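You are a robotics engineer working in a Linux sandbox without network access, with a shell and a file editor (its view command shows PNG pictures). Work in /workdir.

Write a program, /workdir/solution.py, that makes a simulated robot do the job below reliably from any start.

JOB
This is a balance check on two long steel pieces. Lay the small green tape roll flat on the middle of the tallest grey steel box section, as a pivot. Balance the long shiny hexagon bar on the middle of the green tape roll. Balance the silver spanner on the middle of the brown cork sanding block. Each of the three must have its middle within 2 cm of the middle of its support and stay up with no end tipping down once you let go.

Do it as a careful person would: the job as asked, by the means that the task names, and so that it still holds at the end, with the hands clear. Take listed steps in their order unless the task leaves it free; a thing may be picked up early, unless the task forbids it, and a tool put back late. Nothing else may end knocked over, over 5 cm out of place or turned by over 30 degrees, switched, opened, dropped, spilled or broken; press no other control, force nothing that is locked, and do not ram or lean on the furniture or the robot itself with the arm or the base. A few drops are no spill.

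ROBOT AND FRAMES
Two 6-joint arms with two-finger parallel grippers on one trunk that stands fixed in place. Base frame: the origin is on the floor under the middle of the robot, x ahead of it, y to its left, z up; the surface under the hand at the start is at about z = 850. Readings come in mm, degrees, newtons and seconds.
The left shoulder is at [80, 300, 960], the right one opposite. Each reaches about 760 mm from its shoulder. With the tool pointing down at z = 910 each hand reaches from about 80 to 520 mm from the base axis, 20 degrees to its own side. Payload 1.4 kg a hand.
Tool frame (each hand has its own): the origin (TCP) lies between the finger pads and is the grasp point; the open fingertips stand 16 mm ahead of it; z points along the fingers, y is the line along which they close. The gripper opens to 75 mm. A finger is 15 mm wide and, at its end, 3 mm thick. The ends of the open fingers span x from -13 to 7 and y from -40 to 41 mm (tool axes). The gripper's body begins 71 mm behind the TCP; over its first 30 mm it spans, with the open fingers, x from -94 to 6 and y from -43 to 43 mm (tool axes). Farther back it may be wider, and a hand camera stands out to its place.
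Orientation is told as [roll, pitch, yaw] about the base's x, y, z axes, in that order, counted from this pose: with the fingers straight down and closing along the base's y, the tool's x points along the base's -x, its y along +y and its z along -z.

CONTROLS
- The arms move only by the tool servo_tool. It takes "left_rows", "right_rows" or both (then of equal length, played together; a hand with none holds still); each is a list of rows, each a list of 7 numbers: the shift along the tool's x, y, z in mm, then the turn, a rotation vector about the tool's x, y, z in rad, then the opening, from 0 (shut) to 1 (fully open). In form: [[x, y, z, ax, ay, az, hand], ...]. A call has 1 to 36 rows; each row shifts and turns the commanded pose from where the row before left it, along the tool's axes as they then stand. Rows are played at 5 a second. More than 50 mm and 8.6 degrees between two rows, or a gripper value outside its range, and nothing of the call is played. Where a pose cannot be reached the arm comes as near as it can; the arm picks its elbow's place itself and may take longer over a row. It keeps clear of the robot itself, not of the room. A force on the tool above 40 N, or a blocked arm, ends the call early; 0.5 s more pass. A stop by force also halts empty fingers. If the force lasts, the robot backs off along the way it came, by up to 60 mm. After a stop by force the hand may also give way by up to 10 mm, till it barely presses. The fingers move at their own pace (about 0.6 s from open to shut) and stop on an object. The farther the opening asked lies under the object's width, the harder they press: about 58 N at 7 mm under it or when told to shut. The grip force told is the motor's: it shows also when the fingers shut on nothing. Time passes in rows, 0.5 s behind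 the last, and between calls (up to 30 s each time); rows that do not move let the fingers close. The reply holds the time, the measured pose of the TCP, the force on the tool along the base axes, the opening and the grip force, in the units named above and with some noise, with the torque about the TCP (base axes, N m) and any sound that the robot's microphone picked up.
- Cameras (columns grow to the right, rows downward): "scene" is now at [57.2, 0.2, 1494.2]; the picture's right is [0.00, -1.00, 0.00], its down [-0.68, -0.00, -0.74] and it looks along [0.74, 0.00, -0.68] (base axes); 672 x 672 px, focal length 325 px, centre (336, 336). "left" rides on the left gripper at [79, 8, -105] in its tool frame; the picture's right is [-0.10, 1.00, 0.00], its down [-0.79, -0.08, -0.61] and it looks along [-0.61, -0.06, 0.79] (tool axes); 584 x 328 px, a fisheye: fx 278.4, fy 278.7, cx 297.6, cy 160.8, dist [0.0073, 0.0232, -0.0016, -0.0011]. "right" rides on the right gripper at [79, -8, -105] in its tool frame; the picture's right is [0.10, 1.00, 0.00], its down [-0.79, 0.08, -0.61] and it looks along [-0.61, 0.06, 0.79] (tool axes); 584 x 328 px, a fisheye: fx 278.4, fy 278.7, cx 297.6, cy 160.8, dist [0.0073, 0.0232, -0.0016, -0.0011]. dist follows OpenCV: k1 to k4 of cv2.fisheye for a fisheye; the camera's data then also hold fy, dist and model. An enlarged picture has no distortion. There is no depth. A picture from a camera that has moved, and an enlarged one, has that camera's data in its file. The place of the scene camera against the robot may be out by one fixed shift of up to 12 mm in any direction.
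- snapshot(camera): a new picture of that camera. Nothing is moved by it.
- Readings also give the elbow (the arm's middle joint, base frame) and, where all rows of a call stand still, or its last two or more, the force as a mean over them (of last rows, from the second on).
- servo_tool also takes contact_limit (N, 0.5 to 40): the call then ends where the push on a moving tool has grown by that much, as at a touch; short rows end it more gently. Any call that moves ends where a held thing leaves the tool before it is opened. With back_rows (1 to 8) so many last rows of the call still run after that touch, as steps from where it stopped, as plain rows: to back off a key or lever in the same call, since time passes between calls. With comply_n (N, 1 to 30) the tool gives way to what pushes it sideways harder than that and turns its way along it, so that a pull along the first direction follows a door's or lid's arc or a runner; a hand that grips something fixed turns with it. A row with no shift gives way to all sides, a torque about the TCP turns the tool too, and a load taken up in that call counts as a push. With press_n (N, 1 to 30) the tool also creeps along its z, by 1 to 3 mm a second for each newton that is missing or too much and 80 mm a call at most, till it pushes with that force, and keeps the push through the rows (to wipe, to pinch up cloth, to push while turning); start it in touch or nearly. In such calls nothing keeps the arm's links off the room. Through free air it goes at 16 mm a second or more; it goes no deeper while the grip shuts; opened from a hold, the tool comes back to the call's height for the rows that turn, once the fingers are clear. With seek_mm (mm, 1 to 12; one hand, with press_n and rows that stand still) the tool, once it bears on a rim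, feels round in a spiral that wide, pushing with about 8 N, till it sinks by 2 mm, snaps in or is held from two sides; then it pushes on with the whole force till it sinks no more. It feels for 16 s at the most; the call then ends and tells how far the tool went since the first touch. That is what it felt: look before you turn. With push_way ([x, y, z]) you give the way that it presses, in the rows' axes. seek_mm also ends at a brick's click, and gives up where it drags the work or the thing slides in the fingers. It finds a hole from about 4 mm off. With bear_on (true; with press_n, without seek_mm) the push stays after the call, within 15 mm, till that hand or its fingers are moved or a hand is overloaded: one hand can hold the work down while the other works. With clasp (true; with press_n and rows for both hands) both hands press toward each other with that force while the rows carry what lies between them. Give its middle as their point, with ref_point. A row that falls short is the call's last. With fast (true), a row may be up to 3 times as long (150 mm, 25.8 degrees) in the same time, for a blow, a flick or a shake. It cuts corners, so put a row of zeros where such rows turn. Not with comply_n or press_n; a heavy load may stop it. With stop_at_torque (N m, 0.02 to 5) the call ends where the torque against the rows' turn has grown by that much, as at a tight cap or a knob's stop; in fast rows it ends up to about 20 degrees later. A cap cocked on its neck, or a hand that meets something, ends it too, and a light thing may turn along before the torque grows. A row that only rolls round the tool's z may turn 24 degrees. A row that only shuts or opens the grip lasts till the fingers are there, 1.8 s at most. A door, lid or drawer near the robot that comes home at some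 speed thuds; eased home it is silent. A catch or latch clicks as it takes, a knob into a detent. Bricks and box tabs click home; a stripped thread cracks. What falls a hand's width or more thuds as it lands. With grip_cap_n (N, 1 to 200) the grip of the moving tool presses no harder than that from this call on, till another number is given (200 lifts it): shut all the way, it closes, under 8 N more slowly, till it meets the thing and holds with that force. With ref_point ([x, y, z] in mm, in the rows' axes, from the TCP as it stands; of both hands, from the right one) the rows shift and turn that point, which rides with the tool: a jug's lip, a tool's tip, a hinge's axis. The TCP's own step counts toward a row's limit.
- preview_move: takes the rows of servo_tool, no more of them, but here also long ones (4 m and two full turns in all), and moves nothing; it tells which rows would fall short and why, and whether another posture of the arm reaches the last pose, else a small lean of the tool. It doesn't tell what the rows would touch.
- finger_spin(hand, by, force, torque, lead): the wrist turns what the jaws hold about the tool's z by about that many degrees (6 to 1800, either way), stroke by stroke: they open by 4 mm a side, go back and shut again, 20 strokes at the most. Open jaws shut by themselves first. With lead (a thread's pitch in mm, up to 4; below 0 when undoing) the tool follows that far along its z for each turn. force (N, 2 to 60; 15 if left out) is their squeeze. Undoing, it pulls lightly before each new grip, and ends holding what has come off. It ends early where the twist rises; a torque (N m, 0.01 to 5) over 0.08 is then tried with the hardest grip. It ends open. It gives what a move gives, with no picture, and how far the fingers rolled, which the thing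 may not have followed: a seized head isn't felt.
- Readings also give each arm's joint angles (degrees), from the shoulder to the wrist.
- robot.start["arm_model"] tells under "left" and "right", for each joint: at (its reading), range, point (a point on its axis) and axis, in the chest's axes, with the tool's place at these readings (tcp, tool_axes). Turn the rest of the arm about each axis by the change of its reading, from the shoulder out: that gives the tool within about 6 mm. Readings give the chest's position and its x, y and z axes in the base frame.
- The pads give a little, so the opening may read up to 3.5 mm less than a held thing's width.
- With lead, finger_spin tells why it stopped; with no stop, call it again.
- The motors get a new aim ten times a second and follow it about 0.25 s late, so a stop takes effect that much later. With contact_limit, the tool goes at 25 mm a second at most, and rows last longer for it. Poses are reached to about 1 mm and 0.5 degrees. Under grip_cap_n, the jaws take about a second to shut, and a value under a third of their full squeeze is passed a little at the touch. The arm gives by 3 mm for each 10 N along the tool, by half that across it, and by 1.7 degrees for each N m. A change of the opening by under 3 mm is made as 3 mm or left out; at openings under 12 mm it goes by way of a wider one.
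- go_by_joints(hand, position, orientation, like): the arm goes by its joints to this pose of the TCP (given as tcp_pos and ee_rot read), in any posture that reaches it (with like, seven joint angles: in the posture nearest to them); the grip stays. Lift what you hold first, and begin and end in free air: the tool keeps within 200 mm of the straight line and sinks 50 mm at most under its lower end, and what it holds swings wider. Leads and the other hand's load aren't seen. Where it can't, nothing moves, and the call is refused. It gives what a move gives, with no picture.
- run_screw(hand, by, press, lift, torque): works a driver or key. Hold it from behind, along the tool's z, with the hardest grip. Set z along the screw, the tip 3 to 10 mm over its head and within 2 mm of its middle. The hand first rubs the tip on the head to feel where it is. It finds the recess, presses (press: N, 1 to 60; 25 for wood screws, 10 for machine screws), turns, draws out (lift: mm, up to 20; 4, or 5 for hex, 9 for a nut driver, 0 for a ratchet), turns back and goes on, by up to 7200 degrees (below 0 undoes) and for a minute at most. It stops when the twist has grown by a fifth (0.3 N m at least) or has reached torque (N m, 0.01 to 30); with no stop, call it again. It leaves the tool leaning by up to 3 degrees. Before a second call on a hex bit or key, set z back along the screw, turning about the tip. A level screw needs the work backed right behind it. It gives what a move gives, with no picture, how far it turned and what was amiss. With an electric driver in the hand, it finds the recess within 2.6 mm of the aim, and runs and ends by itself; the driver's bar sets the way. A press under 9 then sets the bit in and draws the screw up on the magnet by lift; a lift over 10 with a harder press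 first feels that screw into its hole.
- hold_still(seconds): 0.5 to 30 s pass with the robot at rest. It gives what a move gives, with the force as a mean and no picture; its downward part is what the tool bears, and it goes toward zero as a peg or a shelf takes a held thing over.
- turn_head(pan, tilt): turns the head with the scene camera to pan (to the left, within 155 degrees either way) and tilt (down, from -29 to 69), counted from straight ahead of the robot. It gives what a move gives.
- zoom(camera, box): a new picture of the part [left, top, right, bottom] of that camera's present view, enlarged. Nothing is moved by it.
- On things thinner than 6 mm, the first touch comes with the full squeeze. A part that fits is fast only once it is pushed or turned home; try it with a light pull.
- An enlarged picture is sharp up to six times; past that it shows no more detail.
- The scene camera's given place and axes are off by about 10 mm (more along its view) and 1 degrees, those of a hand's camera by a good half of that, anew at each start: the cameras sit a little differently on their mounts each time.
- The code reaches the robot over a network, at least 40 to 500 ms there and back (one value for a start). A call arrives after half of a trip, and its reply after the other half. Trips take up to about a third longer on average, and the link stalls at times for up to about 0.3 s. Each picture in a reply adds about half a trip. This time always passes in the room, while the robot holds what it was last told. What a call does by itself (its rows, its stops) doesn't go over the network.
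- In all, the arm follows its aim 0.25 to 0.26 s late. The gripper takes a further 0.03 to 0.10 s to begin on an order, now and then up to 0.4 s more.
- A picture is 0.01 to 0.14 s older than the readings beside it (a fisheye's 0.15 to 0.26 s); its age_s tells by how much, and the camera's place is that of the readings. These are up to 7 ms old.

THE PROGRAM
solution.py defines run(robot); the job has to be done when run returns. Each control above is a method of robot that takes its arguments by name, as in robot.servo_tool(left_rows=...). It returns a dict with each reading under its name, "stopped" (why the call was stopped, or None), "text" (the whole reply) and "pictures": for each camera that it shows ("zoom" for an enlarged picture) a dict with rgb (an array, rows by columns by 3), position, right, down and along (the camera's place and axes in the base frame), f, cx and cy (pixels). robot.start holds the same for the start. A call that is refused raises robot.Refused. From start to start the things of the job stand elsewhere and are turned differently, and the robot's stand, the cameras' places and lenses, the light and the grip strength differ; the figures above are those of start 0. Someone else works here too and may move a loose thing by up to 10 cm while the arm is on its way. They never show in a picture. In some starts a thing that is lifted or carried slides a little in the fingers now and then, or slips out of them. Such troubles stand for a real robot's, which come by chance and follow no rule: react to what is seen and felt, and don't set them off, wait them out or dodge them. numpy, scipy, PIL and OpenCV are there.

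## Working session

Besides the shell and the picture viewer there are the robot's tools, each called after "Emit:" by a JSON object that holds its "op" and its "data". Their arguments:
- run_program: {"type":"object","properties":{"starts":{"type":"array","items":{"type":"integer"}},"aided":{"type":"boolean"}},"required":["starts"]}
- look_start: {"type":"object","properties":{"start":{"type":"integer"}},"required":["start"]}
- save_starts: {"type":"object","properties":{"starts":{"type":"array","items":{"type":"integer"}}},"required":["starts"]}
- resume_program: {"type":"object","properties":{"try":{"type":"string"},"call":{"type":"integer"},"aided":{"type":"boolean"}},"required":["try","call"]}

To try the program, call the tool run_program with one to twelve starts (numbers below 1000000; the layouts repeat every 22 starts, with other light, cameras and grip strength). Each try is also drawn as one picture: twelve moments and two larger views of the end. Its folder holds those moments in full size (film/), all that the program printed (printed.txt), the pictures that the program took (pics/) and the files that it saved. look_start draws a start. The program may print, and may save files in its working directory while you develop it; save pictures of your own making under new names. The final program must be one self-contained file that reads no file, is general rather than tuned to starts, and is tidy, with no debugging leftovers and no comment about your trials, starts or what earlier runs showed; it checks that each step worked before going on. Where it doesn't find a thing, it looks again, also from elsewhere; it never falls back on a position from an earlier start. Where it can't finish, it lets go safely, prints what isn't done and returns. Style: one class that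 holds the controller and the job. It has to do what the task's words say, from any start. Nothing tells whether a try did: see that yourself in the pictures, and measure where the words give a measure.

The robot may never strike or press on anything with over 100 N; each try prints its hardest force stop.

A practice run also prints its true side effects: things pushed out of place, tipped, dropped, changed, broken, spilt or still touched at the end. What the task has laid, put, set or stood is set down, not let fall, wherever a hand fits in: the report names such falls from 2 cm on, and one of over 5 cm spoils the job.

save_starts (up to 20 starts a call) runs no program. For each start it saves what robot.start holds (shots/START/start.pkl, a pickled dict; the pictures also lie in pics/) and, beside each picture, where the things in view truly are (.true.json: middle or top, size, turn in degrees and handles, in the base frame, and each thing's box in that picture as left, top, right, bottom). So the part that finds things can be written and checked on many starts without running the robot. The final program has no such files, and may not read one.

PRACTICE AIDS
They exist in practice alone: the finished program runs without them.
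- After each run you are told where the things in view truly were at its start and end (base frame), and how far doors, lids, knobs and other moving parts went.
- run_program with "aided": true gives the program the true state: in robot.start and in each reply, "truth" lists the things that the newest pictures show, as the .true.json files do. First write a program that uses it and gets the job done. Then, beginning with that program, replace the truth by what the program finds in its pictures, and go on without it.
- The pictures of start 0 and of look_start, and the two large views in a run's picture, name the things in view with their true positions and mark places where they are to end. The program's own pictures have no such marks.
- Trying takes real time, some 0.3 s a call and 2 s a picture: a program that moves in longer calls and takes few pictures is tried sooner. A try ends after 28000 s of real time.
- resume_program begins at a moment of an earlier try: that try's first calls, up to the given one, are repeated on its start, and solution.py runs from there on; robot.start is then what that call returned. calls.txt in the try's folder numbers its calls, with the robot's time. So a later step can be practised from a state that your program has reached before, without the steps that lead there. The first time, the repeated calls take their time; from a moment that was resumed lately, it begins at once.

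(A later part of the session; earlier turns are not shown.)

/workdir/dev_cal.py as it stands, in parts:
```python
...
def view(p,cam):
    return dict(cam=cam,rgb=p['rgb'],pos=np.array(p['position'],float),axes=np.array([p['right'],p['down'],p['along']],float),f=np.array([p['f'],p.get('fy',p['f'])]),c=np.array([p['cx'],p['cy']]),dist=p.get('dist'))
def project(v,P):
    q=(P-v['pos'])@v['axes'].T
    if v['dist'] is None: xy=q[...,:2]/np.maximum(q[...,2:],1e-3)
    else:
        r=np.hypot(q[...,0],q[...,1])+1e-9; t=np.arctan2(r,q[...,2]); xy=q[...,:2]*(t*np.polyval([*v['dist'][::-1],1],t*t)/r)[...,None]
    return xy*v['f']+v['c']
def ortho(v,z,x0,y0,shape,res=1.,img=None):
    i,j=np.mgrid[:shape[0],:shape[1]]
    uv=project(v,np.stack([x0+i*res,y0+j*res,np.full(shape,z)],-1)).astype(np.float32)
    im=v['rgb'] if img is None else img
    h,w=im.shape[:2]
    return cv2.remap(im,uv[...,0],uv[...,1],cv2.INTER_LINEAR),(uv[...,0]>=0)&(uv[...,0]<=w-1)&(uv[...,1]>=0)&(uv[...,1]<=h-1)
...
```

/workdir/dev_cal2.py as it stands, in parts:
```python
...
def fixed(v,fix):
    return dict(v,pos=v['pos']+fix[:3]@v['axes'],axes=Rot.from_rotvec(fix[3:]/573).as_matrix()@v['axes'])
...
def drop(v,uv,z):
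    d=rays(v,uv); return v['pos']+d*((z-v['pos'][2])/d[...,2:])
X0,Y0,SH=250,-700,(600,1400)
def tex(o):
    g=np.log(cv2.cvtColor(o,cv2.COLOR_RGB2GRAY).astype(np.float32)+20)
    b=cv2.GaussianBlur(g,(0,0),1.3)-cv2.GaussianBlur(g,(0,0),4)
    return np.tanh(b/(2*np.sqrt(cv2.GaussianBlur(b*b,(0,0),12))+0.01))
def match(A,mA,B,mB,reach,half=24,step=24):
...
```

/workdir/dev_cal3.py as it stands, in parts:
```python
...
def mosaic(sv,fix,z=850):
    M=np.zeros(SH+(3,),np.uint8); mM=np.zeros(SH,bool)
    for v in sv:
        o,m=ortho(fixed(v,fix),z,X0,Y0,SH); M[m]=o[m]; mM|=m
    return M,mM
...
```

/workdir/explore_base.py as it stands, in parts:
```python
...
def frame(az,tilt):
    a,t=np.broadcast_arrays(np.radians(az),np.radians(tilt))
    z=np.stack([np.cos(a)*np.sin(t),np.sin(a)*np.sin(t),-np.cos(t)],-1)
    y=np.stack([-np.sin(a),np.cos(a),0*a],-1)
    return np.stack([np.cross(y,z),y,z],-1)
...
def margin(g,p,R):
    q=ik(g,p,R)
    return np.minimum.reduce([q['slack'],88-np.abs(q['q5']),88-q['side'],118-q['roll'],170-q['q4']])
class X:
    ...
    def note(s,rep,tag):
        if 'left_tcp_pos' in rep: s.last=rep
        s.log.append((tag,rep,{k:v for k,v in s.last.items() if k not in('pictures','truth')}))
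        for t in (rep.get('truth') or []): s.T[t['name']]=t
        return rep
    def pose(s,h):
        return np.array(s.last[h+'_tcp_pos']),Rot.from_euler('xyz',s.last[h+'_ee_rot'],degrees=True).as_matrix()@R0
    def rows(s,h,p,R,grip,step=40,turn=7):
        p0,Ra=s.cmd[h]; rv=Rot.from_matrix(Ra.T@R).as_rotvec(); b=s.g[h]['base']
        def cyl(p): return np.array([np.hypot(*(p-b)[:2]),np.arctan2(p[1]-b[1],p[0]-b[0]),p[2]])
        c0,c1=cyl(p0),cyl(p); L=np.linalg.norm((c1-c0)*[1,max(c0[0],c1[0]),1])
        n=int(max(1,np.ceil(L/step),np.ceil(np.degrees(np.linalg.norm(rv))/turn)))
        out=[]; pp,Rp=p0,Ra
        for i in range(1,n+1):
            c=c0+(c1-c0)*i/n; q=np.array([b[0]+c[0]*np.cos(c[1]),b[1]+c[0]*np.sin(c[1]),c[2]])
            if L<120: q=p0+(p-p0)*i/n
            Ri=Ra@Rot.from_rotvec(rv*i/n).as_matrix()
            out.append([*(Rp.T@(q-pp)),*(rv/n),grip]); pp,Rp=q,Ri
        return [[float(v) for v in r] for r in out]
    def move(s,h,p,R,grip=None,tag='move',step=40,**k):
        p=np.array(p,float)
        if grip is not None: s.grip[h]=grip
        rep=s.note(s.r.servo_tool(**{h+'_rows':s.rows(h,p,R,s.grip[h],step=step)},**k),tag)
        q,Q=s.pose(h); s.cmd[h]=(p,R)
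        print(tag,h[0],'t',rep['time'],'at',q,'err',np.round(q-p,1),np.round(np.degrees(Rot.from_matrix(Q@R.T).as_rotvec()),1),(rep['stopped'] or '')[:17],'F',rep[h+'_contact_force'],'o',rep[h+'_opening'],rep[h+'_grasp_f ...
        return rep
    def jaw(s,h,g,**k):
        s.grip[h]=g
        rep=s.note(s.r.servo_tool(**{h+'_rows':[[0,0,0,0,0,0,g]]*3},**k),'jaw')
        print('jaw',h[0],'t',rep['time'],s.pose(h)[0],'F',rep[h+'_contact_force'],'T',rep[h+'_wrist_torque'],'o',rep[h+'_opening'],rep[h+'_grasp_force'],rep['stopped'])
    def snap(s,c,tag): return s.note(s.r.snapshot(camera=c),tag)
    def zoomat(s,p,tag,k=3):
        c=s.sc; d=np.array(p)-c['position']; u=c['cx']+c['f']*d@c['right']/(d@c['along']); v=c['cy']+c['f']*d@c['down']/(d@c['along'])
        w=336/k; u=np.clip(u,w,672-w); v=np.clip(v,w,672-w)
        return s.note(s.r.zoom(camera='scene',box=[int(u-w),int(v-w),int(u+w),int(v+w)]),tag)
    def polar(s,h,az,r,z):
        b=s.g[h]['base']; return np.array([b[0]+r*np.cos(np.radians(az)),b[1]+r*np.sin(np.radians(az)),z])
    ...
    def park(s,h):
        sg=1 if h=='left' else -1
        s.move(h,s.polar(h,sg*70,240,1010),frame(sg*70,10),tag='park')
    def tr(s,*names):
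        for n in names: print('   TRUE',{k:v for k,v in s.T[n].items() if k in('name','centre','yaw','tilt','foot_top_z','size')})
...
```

View /workdir/view/a.png

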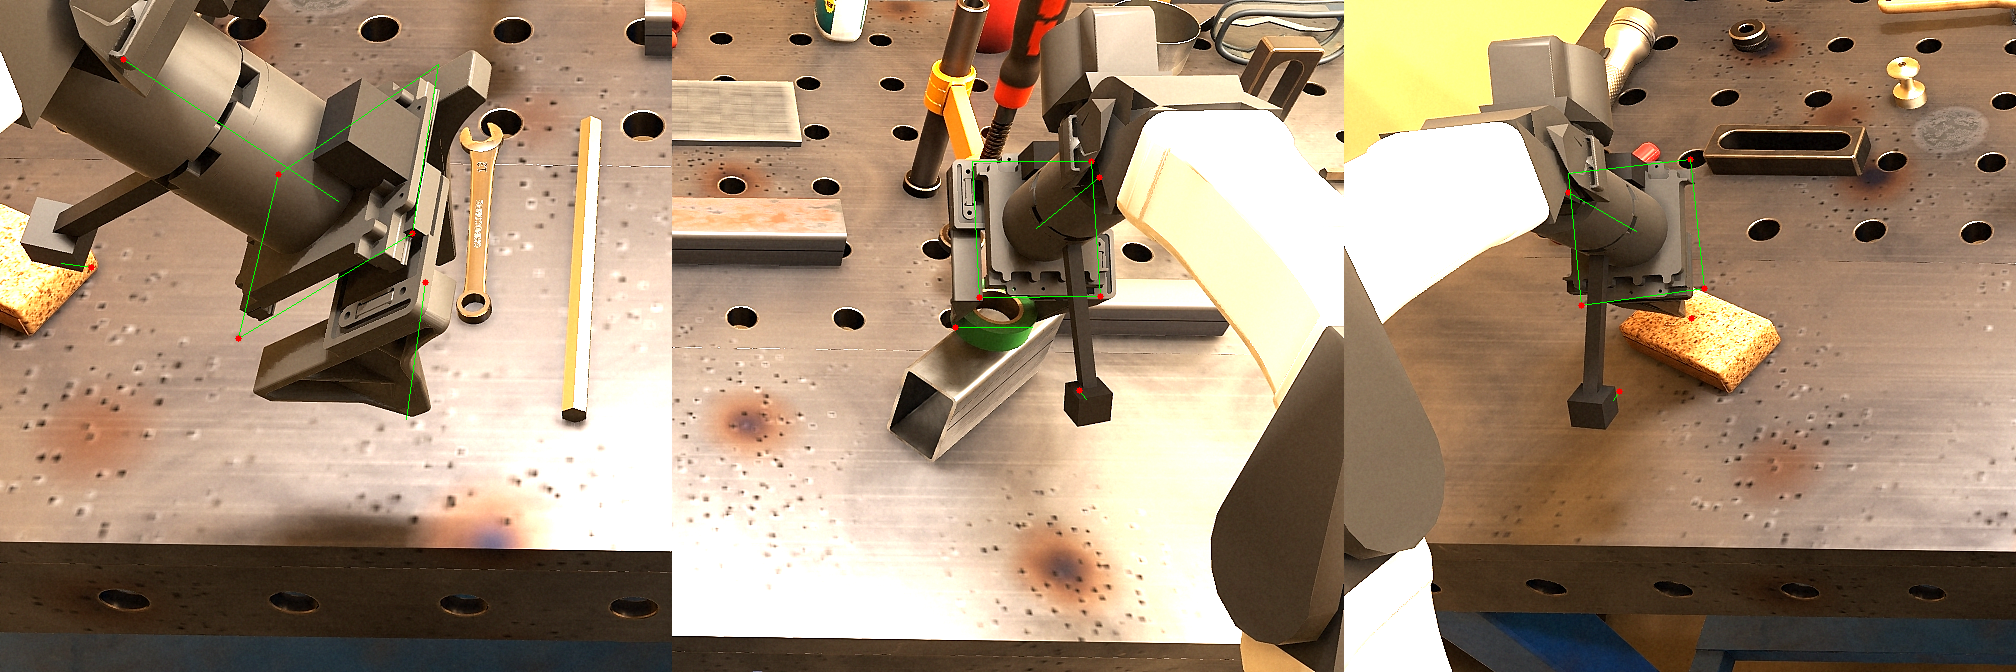

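```bash
cd /workdir && cat > dev_cal4.py <<'E'
from dev_cal3 import *
def fitview(v,B,mM,x=None):
    x=np.zeros(6) if x is None else x
    for reach,scales in ((40,(8,3,1.5)),(10,(3,1.5)),(5,(1.,0.6))):
        w=fixed(v,x); o,m=ortho(w,850,X0,Y0,SH); i,j=np.mgrid[:SH[0],:SH[1]]; m&=np.hypot(i+X0-w['pos'][0],j+Y0-w['pos'][1])<2.0*(w['pos'][2]-850)
        p=match(tex(o),m,B,mM,reach,half=16,step=12)
        if len(p)<20: return None
        a=project(w,np.c_[p[:,:2]+[X0,Y0],np.full(len(p),850)]); b=p[:,2:4]+[X0,Y0]
        for sc in scales:
            s=least_squares(lambda x:np.r_[(drop(fixed(v,x),a,850)[:,:2]-b).ravel(),x/20],x,loss='cauchy',f_scale=sc); x=s.x
    r=np.linalg.norm(s.fun[:-6].reshape(-1,2),axis=1); k=r<1
    return x,a[k],b[k],len(r)
if __name__=='__main__':
    log=pickle.load(open('runs/005_start0/log.pkl','rb'))
    sv=[view(rep['pictures']['zoom'],'scene') for tag,rep,last in log if tag=='survey']; sv=[sv[0],sv[2],sv[1]]
    M,mM=mosaic(sv,np.array([10.4,1.9,-15.2,10.3,2.9,7.2])); B=tex(M); out=[]
    for tag,rep,last in log:
        for h,pp in rep.get('pictures',{}).items():
            if h not in('left','right'): continue
            v=view(pp,h); r=fitview(v,B,mM)
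            if r is None or len(r[1])<0.6*r[3]: continue
            R=Rot.from_euler('xyz',last[h+'_ee_rot'],degrees=True).as_matrix()@np.diag([-1,1,-1]); p=np.array(last[h+'_tcp_pos'])
            w=fixed(v,r[0]); D=w['axes'].T@v['axes']; rv=np.degrees(Rot.from_matrix(D).as_rotvec()); dp=w['pos']+D@(p-v['pos'])-p
            print(h[0],tag[:12].ljust(12),len(r[1]),'q',np.round(last[h+'_joint angles']),'rot world',np.round(rv,1),'tool',np.round(R.T@rv,1),'dTCP world',np.round(dp,1),'tool',np.round(R.T@dp,1))
            out.append((h,v,last,r))
    pickle.dump((log[0][1],out),open('view/views5.pkl','wb'))
E
python3 dev_cal4.py
```

```text
r start        201 q [-0. 27.  0. 93. 60. 90. -0.] rot world [-1.1 -2.1  0.2] tool [ 1.1 -2.1 -0.2] dTCP world [-12.9   2.6   9.1] tool [12.9  2.6 -9. ]
l start        251 q [ 0. 27.  0. 93. 60. 90. -0.] rot world [ 0.7 -2.8 -5.2] tool [-0.8 -2.9  5.2] dTCP world [-4.   3.7  5.6] tool [ 4.   3.8 -5.6]
l cal          637 q [ 0. 19.  0. 77. 69. 89.  0.] rot world [ 1.8 -2.8 -4.5] tool [-0.6 -2.7  4.8] dTCP world [-8.   5.   6.4] tool [ 6.1  4.9 -8.3]
l cal          788 q [ 26.  22.   0.  73.  69. 101.  34.] rot world [ 1.8 -2.7 -4.3] tool [ 0.3 -3.   4.5] dTCP world [-7.1 -0.1  7.6] tool [ 4.   1.1 -9.6]
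l cal          443 q [ 21.  27.   0.  66.  77.  79. -48.] rot world [ 0.3 -3.8 -4.8] tool [-2.4 -1.   5.5] dTCP world [3.  0.6 7.3] tool [-2.3  3.  -6.9]
l cal          184 q [ 18.  -2.   0. 108.  34.  85.  -5.] rot world [ 2.7 -4.1 -3.3] tool [-1.2 -2.5  5.3] dTCP world [-6.   4.2  8.8] tool [ -0.    1.1 -11.4]
r cal          712 q [-0. 19.  0. 76. 70. 90. -0.] rot world [-1. -2. -0.] tool [ 1.  -2.  -0.3] dTCP world [-15.9   2.4   7.7] tool [ 13.3   2.6 -11.6]
r cal          651 q [ 27.  22.   0.  73.  69. 102.  35.] rot world [-0.1 -2.4 -0. ] tool [-0.3 -2.4  0.1] dTCP world [-15.7   8.7   7.2] tool [ 13.5   6.  -12.5]
r cal          368 q [ 20.  27.   0.  66.  77.  79. -49.] rot world [-0.9 -2.5  0.3] tool [ 2.5 -0.  -1. ] dTCP world [ -8.5 -10.2   9.4] tool [  9.8   4.4 -12.3]
r cal          201 q [ 18.  -2.   0. 108.  34.  85.  -5.] rot world [-0.4 -2.2 -0.6] tool [ 1.4 -1.8 -0.4] dTCP world [-18.2  -3.3   4.6] tool [ 10.9   4.9 -14.9]
r hover insula 122 q [  6.   0.   0. 118.  29.  90.  -0.] rot world [-0.6 -2.1 -0.4] tool [ 0.9 -2.  -0.1] dTCP world [-17.9   0.8   5.7] tool [ 11.8   2.6 -14.4]
r near insulat 36 q [  6.   9.   0. 120.  18.  90.   1.] rot world [-0.6 -1.8 -0.6] tool [ 1.  -1.7  0.1] dTCP world [-17.5   1.5   6.2] tool [ 11.3   3.2 -14.4]
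r lift insulat 43 q [  6.   7.   0. 120.  22.  90.   0.] rot world [-1.  -1.8 -0.5] tool [ 1.2 -1.7 -0.1] dTCP world [-17.1   2.4   5.5] tool [ 11.7   4.1 -13.3]
r over insulat 183 q [ 2. 39.  0. 49. 59. 90. -0.] rot world [-0.9 -1.8 -0.3] tool [ 1.  -1.8 -0.3] dTCP world [-17.6   4.9   5.6] tool [ 11.5   5.4 -14.2]
r set insulati 125 q [ 1. 41.  0. 56. 51. 90.  0.] rot world [-0.8 -1.6 -0.2] tool [ 0.9 -1.6 -0.3] dTCP world [-16.8   4.4   5.8] tool [ 11.1   4.8 -13.7]
r open insulat 130 q [ 2. 41.  0. 56. 51. 90.  0.] rot world [-0.8 -1.6 -0.3] tool [ 0.8 -1.6 -0.2] dTCP world [-16.6   3.6   5.7] tool [ 11.    4.1 -13.6]
r hover hexago 38 q [ 40.  50.   0.  53.  46. 114.  33.] rot world [-0.1 -2.  -0.8] tool [ 0.6 -2.   0.5] dTCP world [-18.2   8.4   4.3] tool [ 11.4   8.4 -14.8]
r over hexagon 114 q [ 2. 32.  0. 64. 46. 91.  0.] rot world [-0.8 -1.9 -0.5] tool [ 1.  -1.9 -0.1] dTCP world [-18.6   4.8   4.3] tool [ 11.8   5.1 -14.8]
r set hexagon  71 q [ 2. 32.  0. 70. 37. 90. -0.] rot world [-0.7 -1.5 -0.4] tool [ 0.8 -1.5 -0.2] dTCP world [-17.7   4.    4.4] tool [ 10.3   4.6 -14.9]
r open hexagon 72 q [ 2. 32.  0. 70. 38. 90. -0.] rot world [-0.7 -1.4 -0.3] tool [ 0.7 -1.4 -0.2] dTCP world [-17.1   4.2   4.7] tool [  9.7   4.8 -14.7]
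l hover spanne 159 q [ 23.  48.   0.  52.  54. 104.  24.] rot world [ 2.7 -2.5 -3.9] tool [-0.2 -2.7  4.6] dTCP world [-7.9  2.2  7. ] tool [ 3.2  2.9 -9.9]
l near spanner 34 q [ 23.  56.   0.  44.  51. 104.  23.] rot world [ 2.6 -2.6 -3.9] tool [ 0.  -2.8  4.6] dTCP world [-8.6  0.5  6.6] tool [  3.8   1.1 -10.1]
l lift spanner 31 q [ 22.  54.   0.  48.  50. 103.  22.] rot world [ 2.5 -3.  -3.9] tool [-0.  -3.1  4.5] dTCP world [-7.3  2.5  5.9] tool [ 3.2  3.  -8.7]
```

```bash
cd /workdir && cat > dev_cal5.py <<'E'
from dev_cal3 import *
st,out=pickle.load(open('view/views5.pkl','rb'))
J=[0,1,3,4,5,6]
def fk(m,q):
    R=np.eye(3); t=np.zeros(3)
    for k in J:
        Q=Rot.from_rotvec(np.array(m['axis'][k])/np.linalg.norm(m['axis'][k])*np.radians(q[k]-m['at'][k])).as_matrix(); c=np.array(m['point'][k])+[0,0,960]
        t=t+R@(c-Q@c); R=R@Q
    return R,t
def true_view(v,m,q,x):
    R,t=fk(m,q); dq=np.zeros(7); dq[J]=x[6:12]; R2,t2=fk(m,np.array(q)+dq); D=R2@R.T
    return fixed(dict(v,pos=t2+D@(v['pos']-t),axes=v['axes']@D.T),x[:6]),D,t2-D@t
for h in('left','right'):
    m=st['arm_model'][h]; O=[o for o in out if o[0]==h]
    for name,pr in (('mount only',[8,8,12,8,8,8]+[1e-3]*6),('joints+mount',[8,8,12,8,8,8]+[3]*6),('wrist+mount',[8,8,12,8,8,8]+[1e-3]*3+[3]*3)):
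        res=lambda x:[(drop(true_view(v,m,last[h+'_joint angles'],x)[0],r[1][::4],850)[:,:2]-r[2][::4]) for _,v,last,r in O]
        x=least_squares(lambda x:np.r_[np.concatenate([a.ravel()/np.sqrt(len(a))*3 for a in res(x)]),x/pr],np.zeros(12)).x
        print(h,name,np.round(x,2),'rms',np.round([np.sqrt((a*a).sum(1).mean()) for a in res(x)],1))
        if name=='joints+mount':
            for _,v,last,r in O[::3]:
                w,D,t=true_view(v,m,last[h+'_joint angles'],x); p=np.array(last[h+'_tcp_pos']); print('     ',p,np.round(D@p+t-p,1))
E
python3 dev_cal5.py
```

```text
left mount only [  5.26  -1.85  -8.29  23.49  18.41 -44.01   0.    -0.    -0.    -0.
  -0.    -0.  ] rms [ 4.8  4.1  9.6 11.2  6.5  1.6  2.3  1.6]
left joints+mount [  5.16 -12.42  -7.16  15.92   6.87 -10.69   0.65  -0.59  -0.98  -0.09
   0.59  -3.38] rms [2.8 3.9 3.8 4.6 3.4 2.3 1.5 1.9]
      [395.8 299.5 886.6] [6.5 0.4 6.7]
      [434.9 159.1 996.8] [ 4.6 -3.   8.6]
      [595.1  99.4 891.8] [ 2.3 -3.7 11.7]
left wrist+mount [  0.12  -3.82 -11.04  13.22   2.7  -11.2    0.    -0.    -0.    -1.42
   0.12  -4.09] rms [3.9 5.3 3.2 4.8 4.8 2.1 2.  1.6]
right mount only [  7.55  -2.15 -16.53  11.4    8.35   6.55   0.    -0.    -0.    -0.
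   0.     0.  ] rms [6.3 3.  9.3 9.3 3.6 2.2 1.8 1.8 1.9 1.2 1.2 4.9 1.2 1.7 2.3]
right joints+mount [ 3.910e+00 -7.580e+00 -1.845e+01  2.780e+00  1.230e+00 -2.300e-01
  5.900e-01 -5.300e-01  2.000e-02 -1.050e+00  9.900e-01  1.000e-02] rms [4.1 1.5 2.1 3.5 2.7 1.9 1.5 1.1 1.2 1.2 1.6 0.5 1.1 1.5 1.7]
      [ 396.2 -300.9  884. ] [5.  0.7 2.2]
      [ 436.2 -163.   998.7] [3.4 2.6 3.8]
      [ 437.5 -259.   884.5] [4.6 1.6 5. ]
      [ 593.3 -286.7  961.5] [4.  2.8 6.4]
      [ 581.3 -285.  1002.8] [3.3 2.7 6.8]
right wrist+mount [  8.06  -3.61 -20.49   2.09   4.62   0.82   0.    -0.    -0.    -1.32
   0.41  -0.4 ] rms [6.3 3.4 1.7 4.3 2.3 1.7 1.5 1.6 1.4 1.  0.8 0.8 1.2 2.1 2.7]
```

```bash
cd /workdir && python3 - <<'E'
s=open('explore_base.py').read()
s=s.replace("p0,Ra=s.cmd[h]; rv=","p0,Ra=s.pose(h); rv=")
s+='''    def settle(s,h,p,R,tol=1.5,n=8,tag='settle'):
        p=np.array(p,float); hist=[]
        for i in range(n):
            q,Q=s.pose(h); e=np.linalg.norm(q-p); a=np.degrees(np.linalg.norm(Rot.from_matrix(Q@R.T).as_rotvec())); hist.append(round(float(e),1))
            if e<tol and a<0.7: break
            s.note(s.r.servo_tool(**{h+'_rows':s.rows(h,p,R,s.grip[h],step=15)}),tag)
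        q,Q=s.pose(h); print(tag,h[0],hist,np.round(q-p,1),'F',s.last[h+'_contact_force'])
'''
open('explore_base.py','w').write(s)
E
cat explore_base.py > solution.py && cat >> solution.py <<'E'
def run(robot):
  x=X(robot)
  try:
    for h,sg in (('left',1),('right',-1)):
        p,R=x.pose(h); x.move(h,[p[0],p[1],990],frame(0,8)); x.park(h)
    x.note(robot.turn_head(pan=0,tilt=50),'head'); x.sc=x.snap('scene','scene')['pictures']['scene']
    for y in (-350,350,0): x.zoomat([550,y,860],'survey',2.7)
    for h,sg in (('left',1),('right',-1)):
        for az,r,z,yaw,tilt in ((0,380,1000,0,15),(-15,380,1000,-15,15),(0,380,1000,0,15),(0,380,1000,30,15),(0,380,1000,0,15),(0,330,1000,0,25),(0,380,1000,0,15),(0,480,1000,0,25),(-25,400,1000,10,20),(-20,450,1000,-70,25),(-20,380,1000,-25,35),(-40,480,1000,-40,25),(-40,480,1000,20,25),(-40,400,980,-10,5),(-10,330,1080,-10,25),(10,400,1000,-50,15),(-30,460,985,50,20),(-30,430,1000,-100,20)):
            p=x.polar(h,sg*az,r,z); R=frame(sg*yaw,tilt)
            if margin(x.g[h],p,R)<3: print('skip',az,r,z,yaw,tilt); continue
            x.move(h,p,R,tag='cal'); x.note(robot.hold_still(seconds=0.5),'hold'); x.snap(h,'cal')
        x.move(h,x.polar(h,0,380,1000),frame(0,15)); x.park(h)
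    x.snap('scene','scene')
    c0=np.array(x.T['hexagon bar']['centre'])
    for h,sg in (('left',1),('right',-1)):
        c=np.array(x.T['hexagon bar']['centre']); x.tr('hexagon bar')
        tilt=33; R=frame(x.T['hexagon bar']['yaw'],tilt); p=c-[8,0,0]; p[2]=865
        x.move(h,x.polar(h,-sg*20,420,990),frame(0,30),0.5)
        x.move(h,p+[-10,0,25],R,step=20); x.settle(h,p+[0,0,15],R); x.settle(h,p,R,tol=1.2)
        x.jaw(h,0,grip_cap_n=200); x.tr('hexagon bar'); g=x.pose(h)
        x.move(h,p+[-30,0,50],R,step=15,tag='held'); x.tr('hexagon bar')
        for az,r,z,yaw,tilt in ((-20,420,1020,0,33),(0,400,1020,0,33),(0,330,1020,0,33),(0,500,1020,0,33),(-20,420,1020,-50,33),(-20,420,1020,40,33),(-20,420,1050,0,15),(-20,420,1050,0,50),(-40,500,1020,-40,33),(-20,420,1020,0,33)):
            x.move(h,x.polar(h,sg*az,r,z),frame(sg*yaw,tilt),tag='held',step=30); x.snap('scene','heldpic'); x.tr('hexagon bar')
        p=np.array([470,0,865.])
        R=frame(0,33); x.move(h,p+[0,0,25],R,step=20); x.settle(h,p+[0,0,10],R); x.settle(h,p,R,tol=1.2); x.tr('hexagon bar'); x.jaw(h,0.4); x.tr('hexagon bar')
        x.move(h,p+[-10,0,40],R,step=10); x.move(h,x.polar(h,-sg*20,420,990),frame(0,30)); x.park(h); x.snap('scene','scene')
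  finally:
    pickle.dump(x.log,open('log.pkl','wb'))
E
```

```text
(no output)
```

Emit:
{"op": "run_program", "data": {"starts": [0], "aided": true}}

```text
start 0: the program ran to its end; ended at 333 s after 210 calls; force stops 0; side effects: none; picture: runs/007_start0/film.png
truly, at the start (base frame, mm): insulating tape middle [452.0, -259.0, 859.0], turned 129.0 degrees; tall box section middle [599.0, -287.0, 890.0], turned -47.0 degrees; spanner middle [609.0, 107.0, 854.0], turned 4.0 degrees; sanding block middle [559.0, 407.0, 865.0], turned -115.0 degrees; hexagon bar middle [572.0, 36.0, 858.0], turned 0.0 degrees; square tube middle [700.0, -460.0, 870.0], turned -90.0 degrees; yellow arm clamp pad middle [749.0, -300.0, 912.0], slid to 0.0 (shut -20.0, open 48.0); yellow arm clamp screw middle [743.0, -300.0, 1097.0], turned to 0.0 degrees (shut -1800.0, open 4320.0); black tube clamp pad middle [746.0, 100.0, 951.0], slid to 0.0 (shut -10.0, open 48.0); black tube clamp head middle [744.0, 100.0, 995.0], turned to 0.0 degrees (shut -170.0, open 170.0); scale stop middle [800.0, 400.0, 862.0], turned -90.0 degrees; marker pen middle [740.0, 560.0, 859.0], turned -20.0 degrees; yellow arm clamp arm middle [824.0, -300.0, 969.0], slid to -0.0 (shut -88.0, open 64.0)
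truly, at the end (base frame, mm): insulating tape middle [452.0, -259.0, 859.0], turned 129.0 degrees; tall box section middle [599.0, -287.0, 890.0], turned -47.0 degrees; spanner middle [609.0, 107.0, 854.0], turned 4.0 degrees; sanding block middle [559.0, 407.0, 865.0], turned -115.0 degrees; hexagon bar middle [446.0, -19.0, 857.0], turned -7.0 degrees
truly, parts that move: yellow arm clamp pad slides from -20 (shut) to 48 (open) mm: 0 at the start, 0 to 0 on the way, 0 at the end; yellow arm clamp screw turns from -1800 (shut) to 4320 (open) degrees: 0 at the start, 0 to 0 on the way, 0 at the end; black tube clamp pad slides from -10 (shut) to 48 (open) mm: 0 at the start, 0 to 0 on the way, 0 at the end; black tube clamp head turns from -170 (shut) to 170 (open) degrees: 0 at the start, 0 to 0 on the way, 0 at the end; yellow arm clamp arm slides from -88 (shut) to 64 (open) mm: -0 at the start, -0 to -0 on the way, -0 at the end; black tube clamp screw turns from -900 (shut) to 4320 (open) degrees: 0 at the start, 0 to 0 on the way, 0 at the end; black tube clamp arm slides from -106 (shut) to 64 (open) mm: 0 at the start, 0 to 0 on the way, 0 at the end; locking bolt head turns from 0 (shut) to 360 (open) degrees: 0 at the start, 0 to 0 on the way, 0 at the end
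40.0, 14.0, 16.0], 'yaw': -5.0, 'tilt': 30, 'foot_top_z': [847.0, 867.0]}
held r t 288.3 at [ 451.8 -156.2 1022.6] err [-3.   0.2  2.6] [ 0.5 -0.3  0.8]  F [-5.0, -4.0, -3.0] o 0.0 45.3 m 13 []
   TRUE {'name': 'hexagon bar', 'centre': [447.0, -13.0, 857.0], 'size': [240.0, 14.0, 16.0], 'yaw': -5.0, 'tilt': 30, 'foot_top_z': [847.0, 867.0]}
held r t 291.4 at [ 452.8 -154.8 1047.3] err [-2.   1.6 -2.7] [-0.2 -1.6 -3.3]  F [-6.4, -1.8, -3.4] o 0.0 44.8 m -4 ['right hand out of reach, approached as far as the arm can']
   TRUE {'name': 'hexagon bar', 'centre': [447.0, -13.0, 857.0], 'size': [240.0, 14.0, 16.0], 'yaw': -5.0, 'tilt': 30, 'foot_top_z': [847.0, 867.0]}
held r t 294.2 at [ 456.1 -157.6 1045.7] err [ 1.3 -1.2 -4.3] [ 0.2  1.2 -0.1]  F [6.0, 2.5, 3.8] o 0.0 44.7 m 55 []
   TRUE {'name': 'hexagon bar', 'centre': [447.0, -13.0, 857.0], 'size': [240.0, 14.0, 16.0], 'yaw': -5.0, 'tilt': 30, 'foot_top_z': [847.0, 867.0]}
held r t 297.5 at [ 441.5   18.4 1025.3] err [-1.6 -3.   5.3] [-0.1 -1.2 -0.3]  F [-3.8, -2.8, -2.0] o 0.0 44.6 m 30 []
   TRUE {'name': 'hexagon bar', 'centre': [447.0, -13.0, 857.0], 'size': [240.0, 14.0, 16.0], 'yaw': -5.0, 'tilt': 30, 'foot_top_z': [847.0, 867.0]}
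held r t 300.6 at [ 457.9 -151.6 1014.8] err [ 3.1  4.8 -5.2] [-0.3  0.7  1.4]  F [2.4, 1.4, 0.6] o 0.0 44.3 m 36 []
   TRUE {'name': 'hexagon bar', 'centre': [447.0, -13.0, 857.0], 'size': [240.0, 14.0, 16.0], 'yaw': -5.0, 'tilt': 30, 'foot_top_z': [847.0, 867.0]}
move r t 304.5 at [468.6  -4.4 892.8] err [-1.4 -4.4  2.8] [-0.3  0.2 -0.5]  F [-7.0, -8.1, -0.9] o 0.0 44.7 m 49 []
settle r [18.4, 8.0, 6.2, 6.4, 4.8, 1.5] [-1.2  0.6 -0.6] F [-0.7, -1.3, -0.2]
settle r [9.5, 10.2, 6.6, 3.3, 3.3, 3.1, 2.8, 2.3] [-0.2 -0.3 -2.3] F [1.5, 1.4, -1.2]
   TRUE {'name': 'hexagon bar', 'centre': [447.0, -13.0, 857.0], 'size': [240.0, 14.0, 16.0], 'yaw': -5.0, 'tilt': 30, 'foot_top_z': [847.0, 867.0]}
jaw r t 323.3 [4.705e+02 4.000e-01 8.635e+02] F [3.5, 2.4, -1.5] T [0.0, 0.0, 0.01] o 29.9 0.2 None
   TRUE {'name': 'hexagon bar', 'centre': [447.0, -18.0, 857.0], 'size': [240.0, 14.0, 16.0], 'yaw': -7.0, 'tilt': 30, 'foot_top_z': [847.0, 867.0]}
move r t 325.2 at [460.5  -5.7 904.1] err [ 0.5 -5.7 -0.9] [-0.6  0.7  0. ]  F [1.8, 1.2, -2.1] o 29.9 0.1 m 47 []
move r t 327.2 at [ 457.1 -152.3  997.2] err [2.3 4.1 7.2] [ 0.3 -1.2 -0.4]  F [4.1, 3.1, 1.0] o 29.9 0.1 m 38 []
park r t 331.8 at [ 145.3 -530.8 1014.1] err [ 3.1 -5.3  4.1] [-0.4 -0.1  0.7]  F [2.6, -4.3, 3.0] o 29.9 0.1 m 15 []
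```

```bash
cd /workdir && grep -v "^cal\|^park\|^move" runs/007_start0/printed.txt | sed "s/'size': \[[^]]*\], //; s/'name': 'hexagon bar', //; s/, 'foot.*//" | cut -c1-150 | awk 'NR<48 || /settle|jaw/' ; cat > dev_cal6.py <<'E'
from dev_cal4 import *
log=pickle.load(open('runs/007_start0/log.pkl','rb'))
sv=[view(rep['pictures']['zoom'],'scene') for tag,rep,last in log if tag=='survey']
M,mM=mosaic(sv,np.array([10.4,1.9,-15.2,10.3,2.9,7.2])); B=tex(M); out=[]
for tag,rep,last in log:
    for h,pp in rep.get('pictures',{}).items():
        if h not in('left','right'): continue
        v=view(pp,h); r=fitview(v,B,mM)
        if r is None or len(r[1])<0.6*r[3]: continue
        R=Rot.from_euler('xyz',last[h+'_ee_rot'],degrees=True).as_matrix()@np.diag([-1,1,-1]); p=np.array(last[h+'_tcp_pos'])
        w=fixed(v,r[0]); D=w['axes'].T@v['axes']; rv=np.degrees(Rot.from_matrix(D).as_rotvec()); dp=w['pos']+D@(p-v['pos'])-p
        print(h[0],len(r[1]),'q',np.round(last[h+'_joint angles']).astype(int)[[0,1,3,4,5,6]],'rotW',np.round(rv,1),'T',np.round(R.T@rv,1),'dW',np.round(dp,1),'T',np.round(R.T@dp,1))
        out.append((h,v,last,r))
pickle.dump((log[0][1],out),open('view/views7.pkl','wb'))
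E
python3 dev_cal6.py
```

```text
skip -40 480 1000 20 25
skip -30 460 985 50 20
skip -30 430 1000 -100 20
skip -40 480 1000 20 25
skip -30 460 985 50 20
skip -30 430 1000 -100 20
   TRUE {'centre': [572.0, 36.0, 858.0], 'yaw': 0.0, 'tilt': 0
settle l [15.6, 2.5, 7.0, 7.8, 2.3, 3.1, 3.2, 1.2] [-0.1 -0.3  1.2] F [5.0, -4.3, 1.0]
settle l [16.2, 3.4, 3.5, 3.4, 3.9, 0.8] [ 0.3 -0.1 -0.7] F [4.3, -3.3, 3.6]
jaw l t 184.3 [565.3  36.1 863.8] F [3.1, -3.2, 2.2] T [0.02, 0.05, -0.04] o 13.3 58.4 None
   TRUE {'centre': [572.0, 33.0, 858.0], 'yaw': -4.0, 'tilt': 3
held l t 186.3 at [520.8  42.9 879.5] err [-13.2   6.9 -35.5] [ 2.8  5.1 -0.6]  F [-0.5, 0.3, -4.8] o 13.3 58.6 m 39 []
   TRUE {'centre': [528.0, 41.0, 871.0], 'yaw': -4.0, 'tilt': 7
held l t 188.7 at [ 450.8  156.9 1023.6] err [-4.   0.5  3.6] [-1.1 -0.8  0.3]  F [7.3, -4.3, 0.5] o 13.3 58.0 m 36 []
   TRUE {'centre': [458.0, 153.0, 1019.0], 'yaw': -4.0, 'tilt': 3
held l t 191.4 at [ 455.1  299.6 1016. ] err [-5.  -0.4 -4. ] [-1.   1.   0.4]  F [-1.0, -0.9, -4.2] o 13.3 58.1 m 39 []
   TRUE {'centre': [462.0, 301.0, 1010.0], 'yaw': -3.0, 'tilt': 3
held l t 193.8 at [ 392.6  299.9 1020.1] err [ 2.5 -0.1  0.1] [-0.5 -0.5 -0.2]  F [5.9, 0.5, 0.0] o 13.3 57.6 m 39 []
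   TRUE {'centre': [399.0, 302.0, 1015.0], 'yaw': -4.0, 'tilt': 4
held l t 196.7 at [ 559.7  296.9 1028.8] err [-0.4 -3.1  8.8] [-0.  -0.5 -0.2]  F [-11.0, 1.0, -8.8] o 13.3 57.8 m 30 []
   TRUE {'centre': [566.0, 300.0, 1022.0], 'yaw': -4.0, 'tilt': 4
held l t 200.0 at [ 458.   161.  1010.3] err [ 3.2  4.6 -9.7] [ 1.6 -0.   0.6]  F [8.7, -2.3, 1.1] o 13.3 57.4 m 32 []
   TRUE {'centre': [466.0, 154.0, 1003.0], 'yaw': -53.0, 'tilt': 6
held l t 204.4 at [ 452.   155.9 1026.9] err [-2.8 -0.5  6.9] [-1.4 -0.6 -1. ]  F [-6.3, 4.4, -7.1] o 13.3 58.1 m 13 []
   TRUE {'centre': [456.0, 158.0, 1019.0], 'yaw': 35.0, 'tilt': 1
held l t 207.4 at [ 455.6  154.4 1050.3] err [ 0.8 -2.   0.3] [ 1.  -2.7  3.3]  F [-10.5, 4.7, -9.8] o 13.3 57.8 m -4 ['left hand out of reach, approa
   TRUE {'centre': [460.0, 152.0, 1039.0], 'yaw': 0.0, 'tilt': 14
held l t 210.2 at [ 450.9  159.3 1036.4] err [ -3.9   2.9 -13.6] [ 0.4  3.3 -0.3]  F [4.4, -2.3, -0.9] o 13.3 57.4 m 55 []
   TRUE {'centre': [459.0, 158.0, 1033.0], 'yaw': -4.0, 'tilt': 15
held l t 213.3 at [ 446.7  -19.9 1026.9] err [3.6 1.5 6.9] [ 0.7 -2.1  0.6]  F [-9.6, 8.7, -9.9] o 13.0 57.7 m 30 []
   TRUE {'centre': [455.0, -30.0, 1018.0], 'yaw': -43.0, 'tilt': 6
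held l t 216.5 at [ 458.8  151.9 1015.1] err [ 4.  -4.5 -4.9] [-0.8  1.  -0.8]  F [5.3, -3.8, -0.5] o 13.0 57.9 m 36 []
   TRUE {'centre': [465.0, 149.0, 1006.0], 'yaw': -5.0, 'tilt': 2
settle l [21.1, 10.4, 6.1, 4.9, 1.1] [ 0.9 -0.2 -0.6] F [3.2, -4.6, -3.5]
settle l [9.4, 6.4, 3.8, 3.8, 2.9, 2.9, 2.8, 2.8] [ 1.2 -0.8  2.6] F [3.2, -4.6, 2.6]
   TRUE {'centre': [478.0, -5.0, 858.0], 'yaw': -4.0, 'tilt': 3
jaw l t 236.8 [471.2  -1.2 867.5] F [0.9, -1.5, 2.8] T [0.04, 0.09, -0.02] o 30.2 0.1 None
   TRUE {'centre': [478.0, -8.0, 857.0], 'yaw': -4.0, 'tilt': 30
   TRUE {'centre': [477.0, -8.0, 857.0], 'yaw': -4.0, 'tilt': 30
settle r [17.2, 1.0] [-1.  -0.2  0.2] F [-6.1, -5.8, 0.0]
settle r [15.2, 8.0, 3.2, 3.0, 2.9, 3.0, 3.9, 3.9] [-2.4 -1.2 -1.7] F [2.6, 2.1, 0.0]
jaw r t 267.4 [466.8  -9.7 863.4] F [1.4, 1.7, -1.6] T [-0.06, -0.03, 0.03] o 15.1 58.0 None
   TRUE {'centre': [477.0, -6.0, 857.0], 'yaw': -4.0, 'tilt': 30
held r t 269.3 at [432.3 -11.9 901. ] err [ -6.7  -3.9 -14. ] [-1.1  2.5  0.4]  F [0.8, 0.0, -5.5] o 15.1 58.0 m 45 []
   TRUE {'centre': [442.0, -9.0, 893.0], 'yaw': -4.0, 'tilt': 29
held r t 271.4 at [457.3 -71.3 969.9] err [  2.5  85.1 -50.1] [ 1.6 -2.1 -2.7] stopped in row 4  F [0.0, -0.5, -0.4] o 0.0 44.8 m 36 []
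   TRUE {'centre': [447.0, -13.0, 857.0], 'yaw': -5.0, 'tilt': 30
settle r [18.4, 8.0, 6.2, 6.4, 4.8, 1.5] [-1.2  0.6 -0.6] F [-0.7, -1.3, -0.2]
settle r [9.5, 10.2, 6.6, 3.3, 3.3, 3.1, 2.8, 2.3] [-0.2 -0.3 -2.3] F [1.5, 1.4, -1.2]
jaw r t 323.3 [4.705e+02 4.000e-01 8.635e+02] F [3.5, 2.4, -1.5] T [0.0, 0.0, 0.01] o 29.9 0.2 None
r 199 q [ 0 27 93 60 90  0] rotW [-1.1 -2.1  0.2] T [ 1.1 -2.1 -0.2] dW [-13.    2.6   9.1] T [13.   2.7 -9. ]
l 252 q [ 0 27 93 60 90  0] rotW [ 0.8 -2.8 -5.2] T [-0.8 -2.8  5.2] dW [-4.   3.7  5.7] T [ 4.1  3.7 -5.7]
l 645 q [ 0 19 77 69 90  0] rotW [ 2.  -2.8 -4.4] T [-0.8 -2.8  4.8] dW [-6.4  5.7  7.4] T [ 4.2  5.7 -8.8]
l 639 q [15 20 75 70 90  0] rotW [ 1.5 -3.3 -4.5] T [-1.1 -2.8  4.9] dW [-4.   3.8  7.5] T [ 2.7  2.7 -8.5]
l 648 q [ 0 20 75 70 90  0] rotW [ 2.1 -2.7 -4.7] T [-0.8 -2.7  5.1] dW [-6.2  3.9  7.3] T [ 4.1  3.9 -8.6]
l 613 q [ 0 20 75 71 97 29] rotW [ 2.2 -2.2 -4.8] T [ 0.5 -2.9  4.8] dW [-8.6  0.7  7.1] T [ 5.1  4.8 -8.7]
l 662 q [ 0 20 75 70 91  1] rotW [ 2.1 -2.7 -4.6] T [-0.8 -2.8  4.9] dW [-6.4  4.4  7.3] T [ 4.3  4.5 -8.7]
l 529 q [  0   0 100  55  90   0] rotW [ 2.8 -2.8 -4.1] T [-0.8 -2.8  4.9] dW [-7.5  4.7  8.1] T [  3.4   4.6 -10.6]
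l 640 q [ 0 19 77 69 90  0] rotW [ 2.1 -2.8 -4.6] T [-0.8 -2.8  5. ] dW [-6.3  4.6  7.3] T [ 4.2  4.5 -8.8]
l 551 q [ 0 36 52 67 90  0] rotW [ 2.8 -2.7 -4.3] T [-0.7 -2.6  5.1] dW [-7.4  3.6  7.2] T [ 3.7  3.6 -9.7]
l 734 q [ 26  23  74  67 102  34] rotW [ 1.8 -2.7 -4.4] T [ 0.3 -3.   4.5] dW [-6.7 -0.   7.3] T [ 3.8  1.2 -9.1]
l 351 q [ 17  31  59  74  71 -50] rotW [ 0.8 -4.5 -4.3] T [-2.3 -0.8  5.8] dW [2.4 2.  6.6] T [-1.9  3.  -6.4]
l 259 q [ 18   3 102  42  86  -6] rotW [ 2.5 -4.  -3.4] T [-1.3 -2.5  5.1] dW [-4.6  5.1  8.5] T [  0.5   2.6 -10.6]
l 439 q [40 34 55 65 91  0] rotW [ 1.  -4.1 -4. ] T [-1.3 -2.6  5.1] dW [-2.   0.7  7. ] T [-1.2 -0.6 -7.2]
l 627 q [38 36 56 83 92 28] rotW [ 0.1 -3.3 -5.1] T [-0.2 -3.2  5.1] dW [-4.5 -2.3  5.7] T [ 3.5 -3.1 -6. ]
l 814 q [10  3 81 72 91  1] rotW [ 2.4 -3.2 -4.2] T [-0.9 -2.8  5. ] dW [-6.5  3.4  8.5] T [  3.    2.4 -10.6]
l 376 q [-10  27  64  81  77 -59] rotW [ 1.6 -3.3 -4.8] T [-2.2 -0.9  5.5] dW [-0.8  6.8  6.7] T [ 3.8  3.8 -8. ]
r 721 q [ 1 19 76 70 90  0] rotW [-1. -2. -0.] T [ 1.  -2.  -0.2] dW [-16.1   2.2   7.8] T [ 13.6   2.4 -11.6]
r 616 q [14 20 76 69 90  0] rotW [-0.6 -2.3 -0.1] T [ 1.2 -2.  -0.2] dW [-15.9   0.8   8.3] T [ 12.5   4.7 -12.1]
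r 691 q [ 0 20 76 69 90  0] rotW [-1.1 -2.   0. ] T [ 1.  -2.  -0.3] dW [-15.6   3.4   7.7] T [ 13.1   3.4 -11.4]
r 660 q [ 0 20 74 72 97 28] rotW [-0.8 -2.1  0.3] T [-0.4 -2.2 -0.2] dW [-12.4  10.7   7.6] T [ 13.5   3.4 -11.6]
r 692 q [ 0 20 75 70 91  1] rotW [-1.1 -2.   0.1] T [ 1.  -2.  -0.3] dW [-15.5   3.9   7.8] T [ 13.1   3.5 -11.5]
r 583 q [  0   0 101  54  90   0] rotW [-1.  -2.1 -0.2] T [ 1.  -2.1 -0.2] dW [-17.2   2.7   6.4] T [ 12.9   2.7 -13.1]
r 682 q [ 0 18 78 68 90  0] rotW [-1.1 -2.   0.1] T [ 1.  -2.  -0.4] dW [-15.9   3.8   7.4] T [ 13.3   3.8 -11.4]
r 386 q [ 0 35 54 66 90  0] rotW [-1.  -1.8 -0.3] T [ 1.  -1.8 -0.2] dW [-16.6   3.2   6.8] T [ 12.2   3.3 -13.2]
r 649 q [ 26  22  73  68 101  34] rotW [-0.1 -2.4  0. ] T [-0.3 -2.4  0.1] dW [-15.7   9.4   7.1] T [ 13.7   6.7 -12.4]
r 318 q [ 17  33  56  75  71 -49] rotW [-1.1 -2.3  0.1] T [ 2.3  0.2 -1.2] dW [ -9.1 -10.6   7. ] T [  8.9   4.7 -12. ]
r 286 q [ 18   2 102  42  86  -6] rotW [-0.4 -2.2 -0.5] T [ 1.4 -1.8 -0.4] dW [-17.6  -3.7   5.3] T [ 11.5   4.3 -14.2]
r 415 q [40 35 54 65 90  0] rotW [ 0.  -2.3 -0.2] T [ 1.4 -1.8 -0.5] dW [-16.6  -2.5   6.8] T [  9.9   8.7 -12.4]
r 599 q [38 36 58 82 93 28] rotW [ 0.  -2.5  0.5] T [ 0.4 -2.5 -0.5] dW [-16.1   6.5   8.5] T [13.8  9.3 -9.9]
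r 760 q [10  4 78 74 90  0] rotW [-0.8 -2.2 -0.1] T [ 1.1 -2.1 -0.4] dW [-17.6   2.    7.1] T [ 12.7   4.8 -13.5]
r 276 q [-10  26  66  80  77 -59] rotW [-1.7 -1.9  0.2] T [ 2.4  0.1 -0.9] dW [-13.3 -10.7   7.7] T [ 14.1   3.2 -11.9]
```

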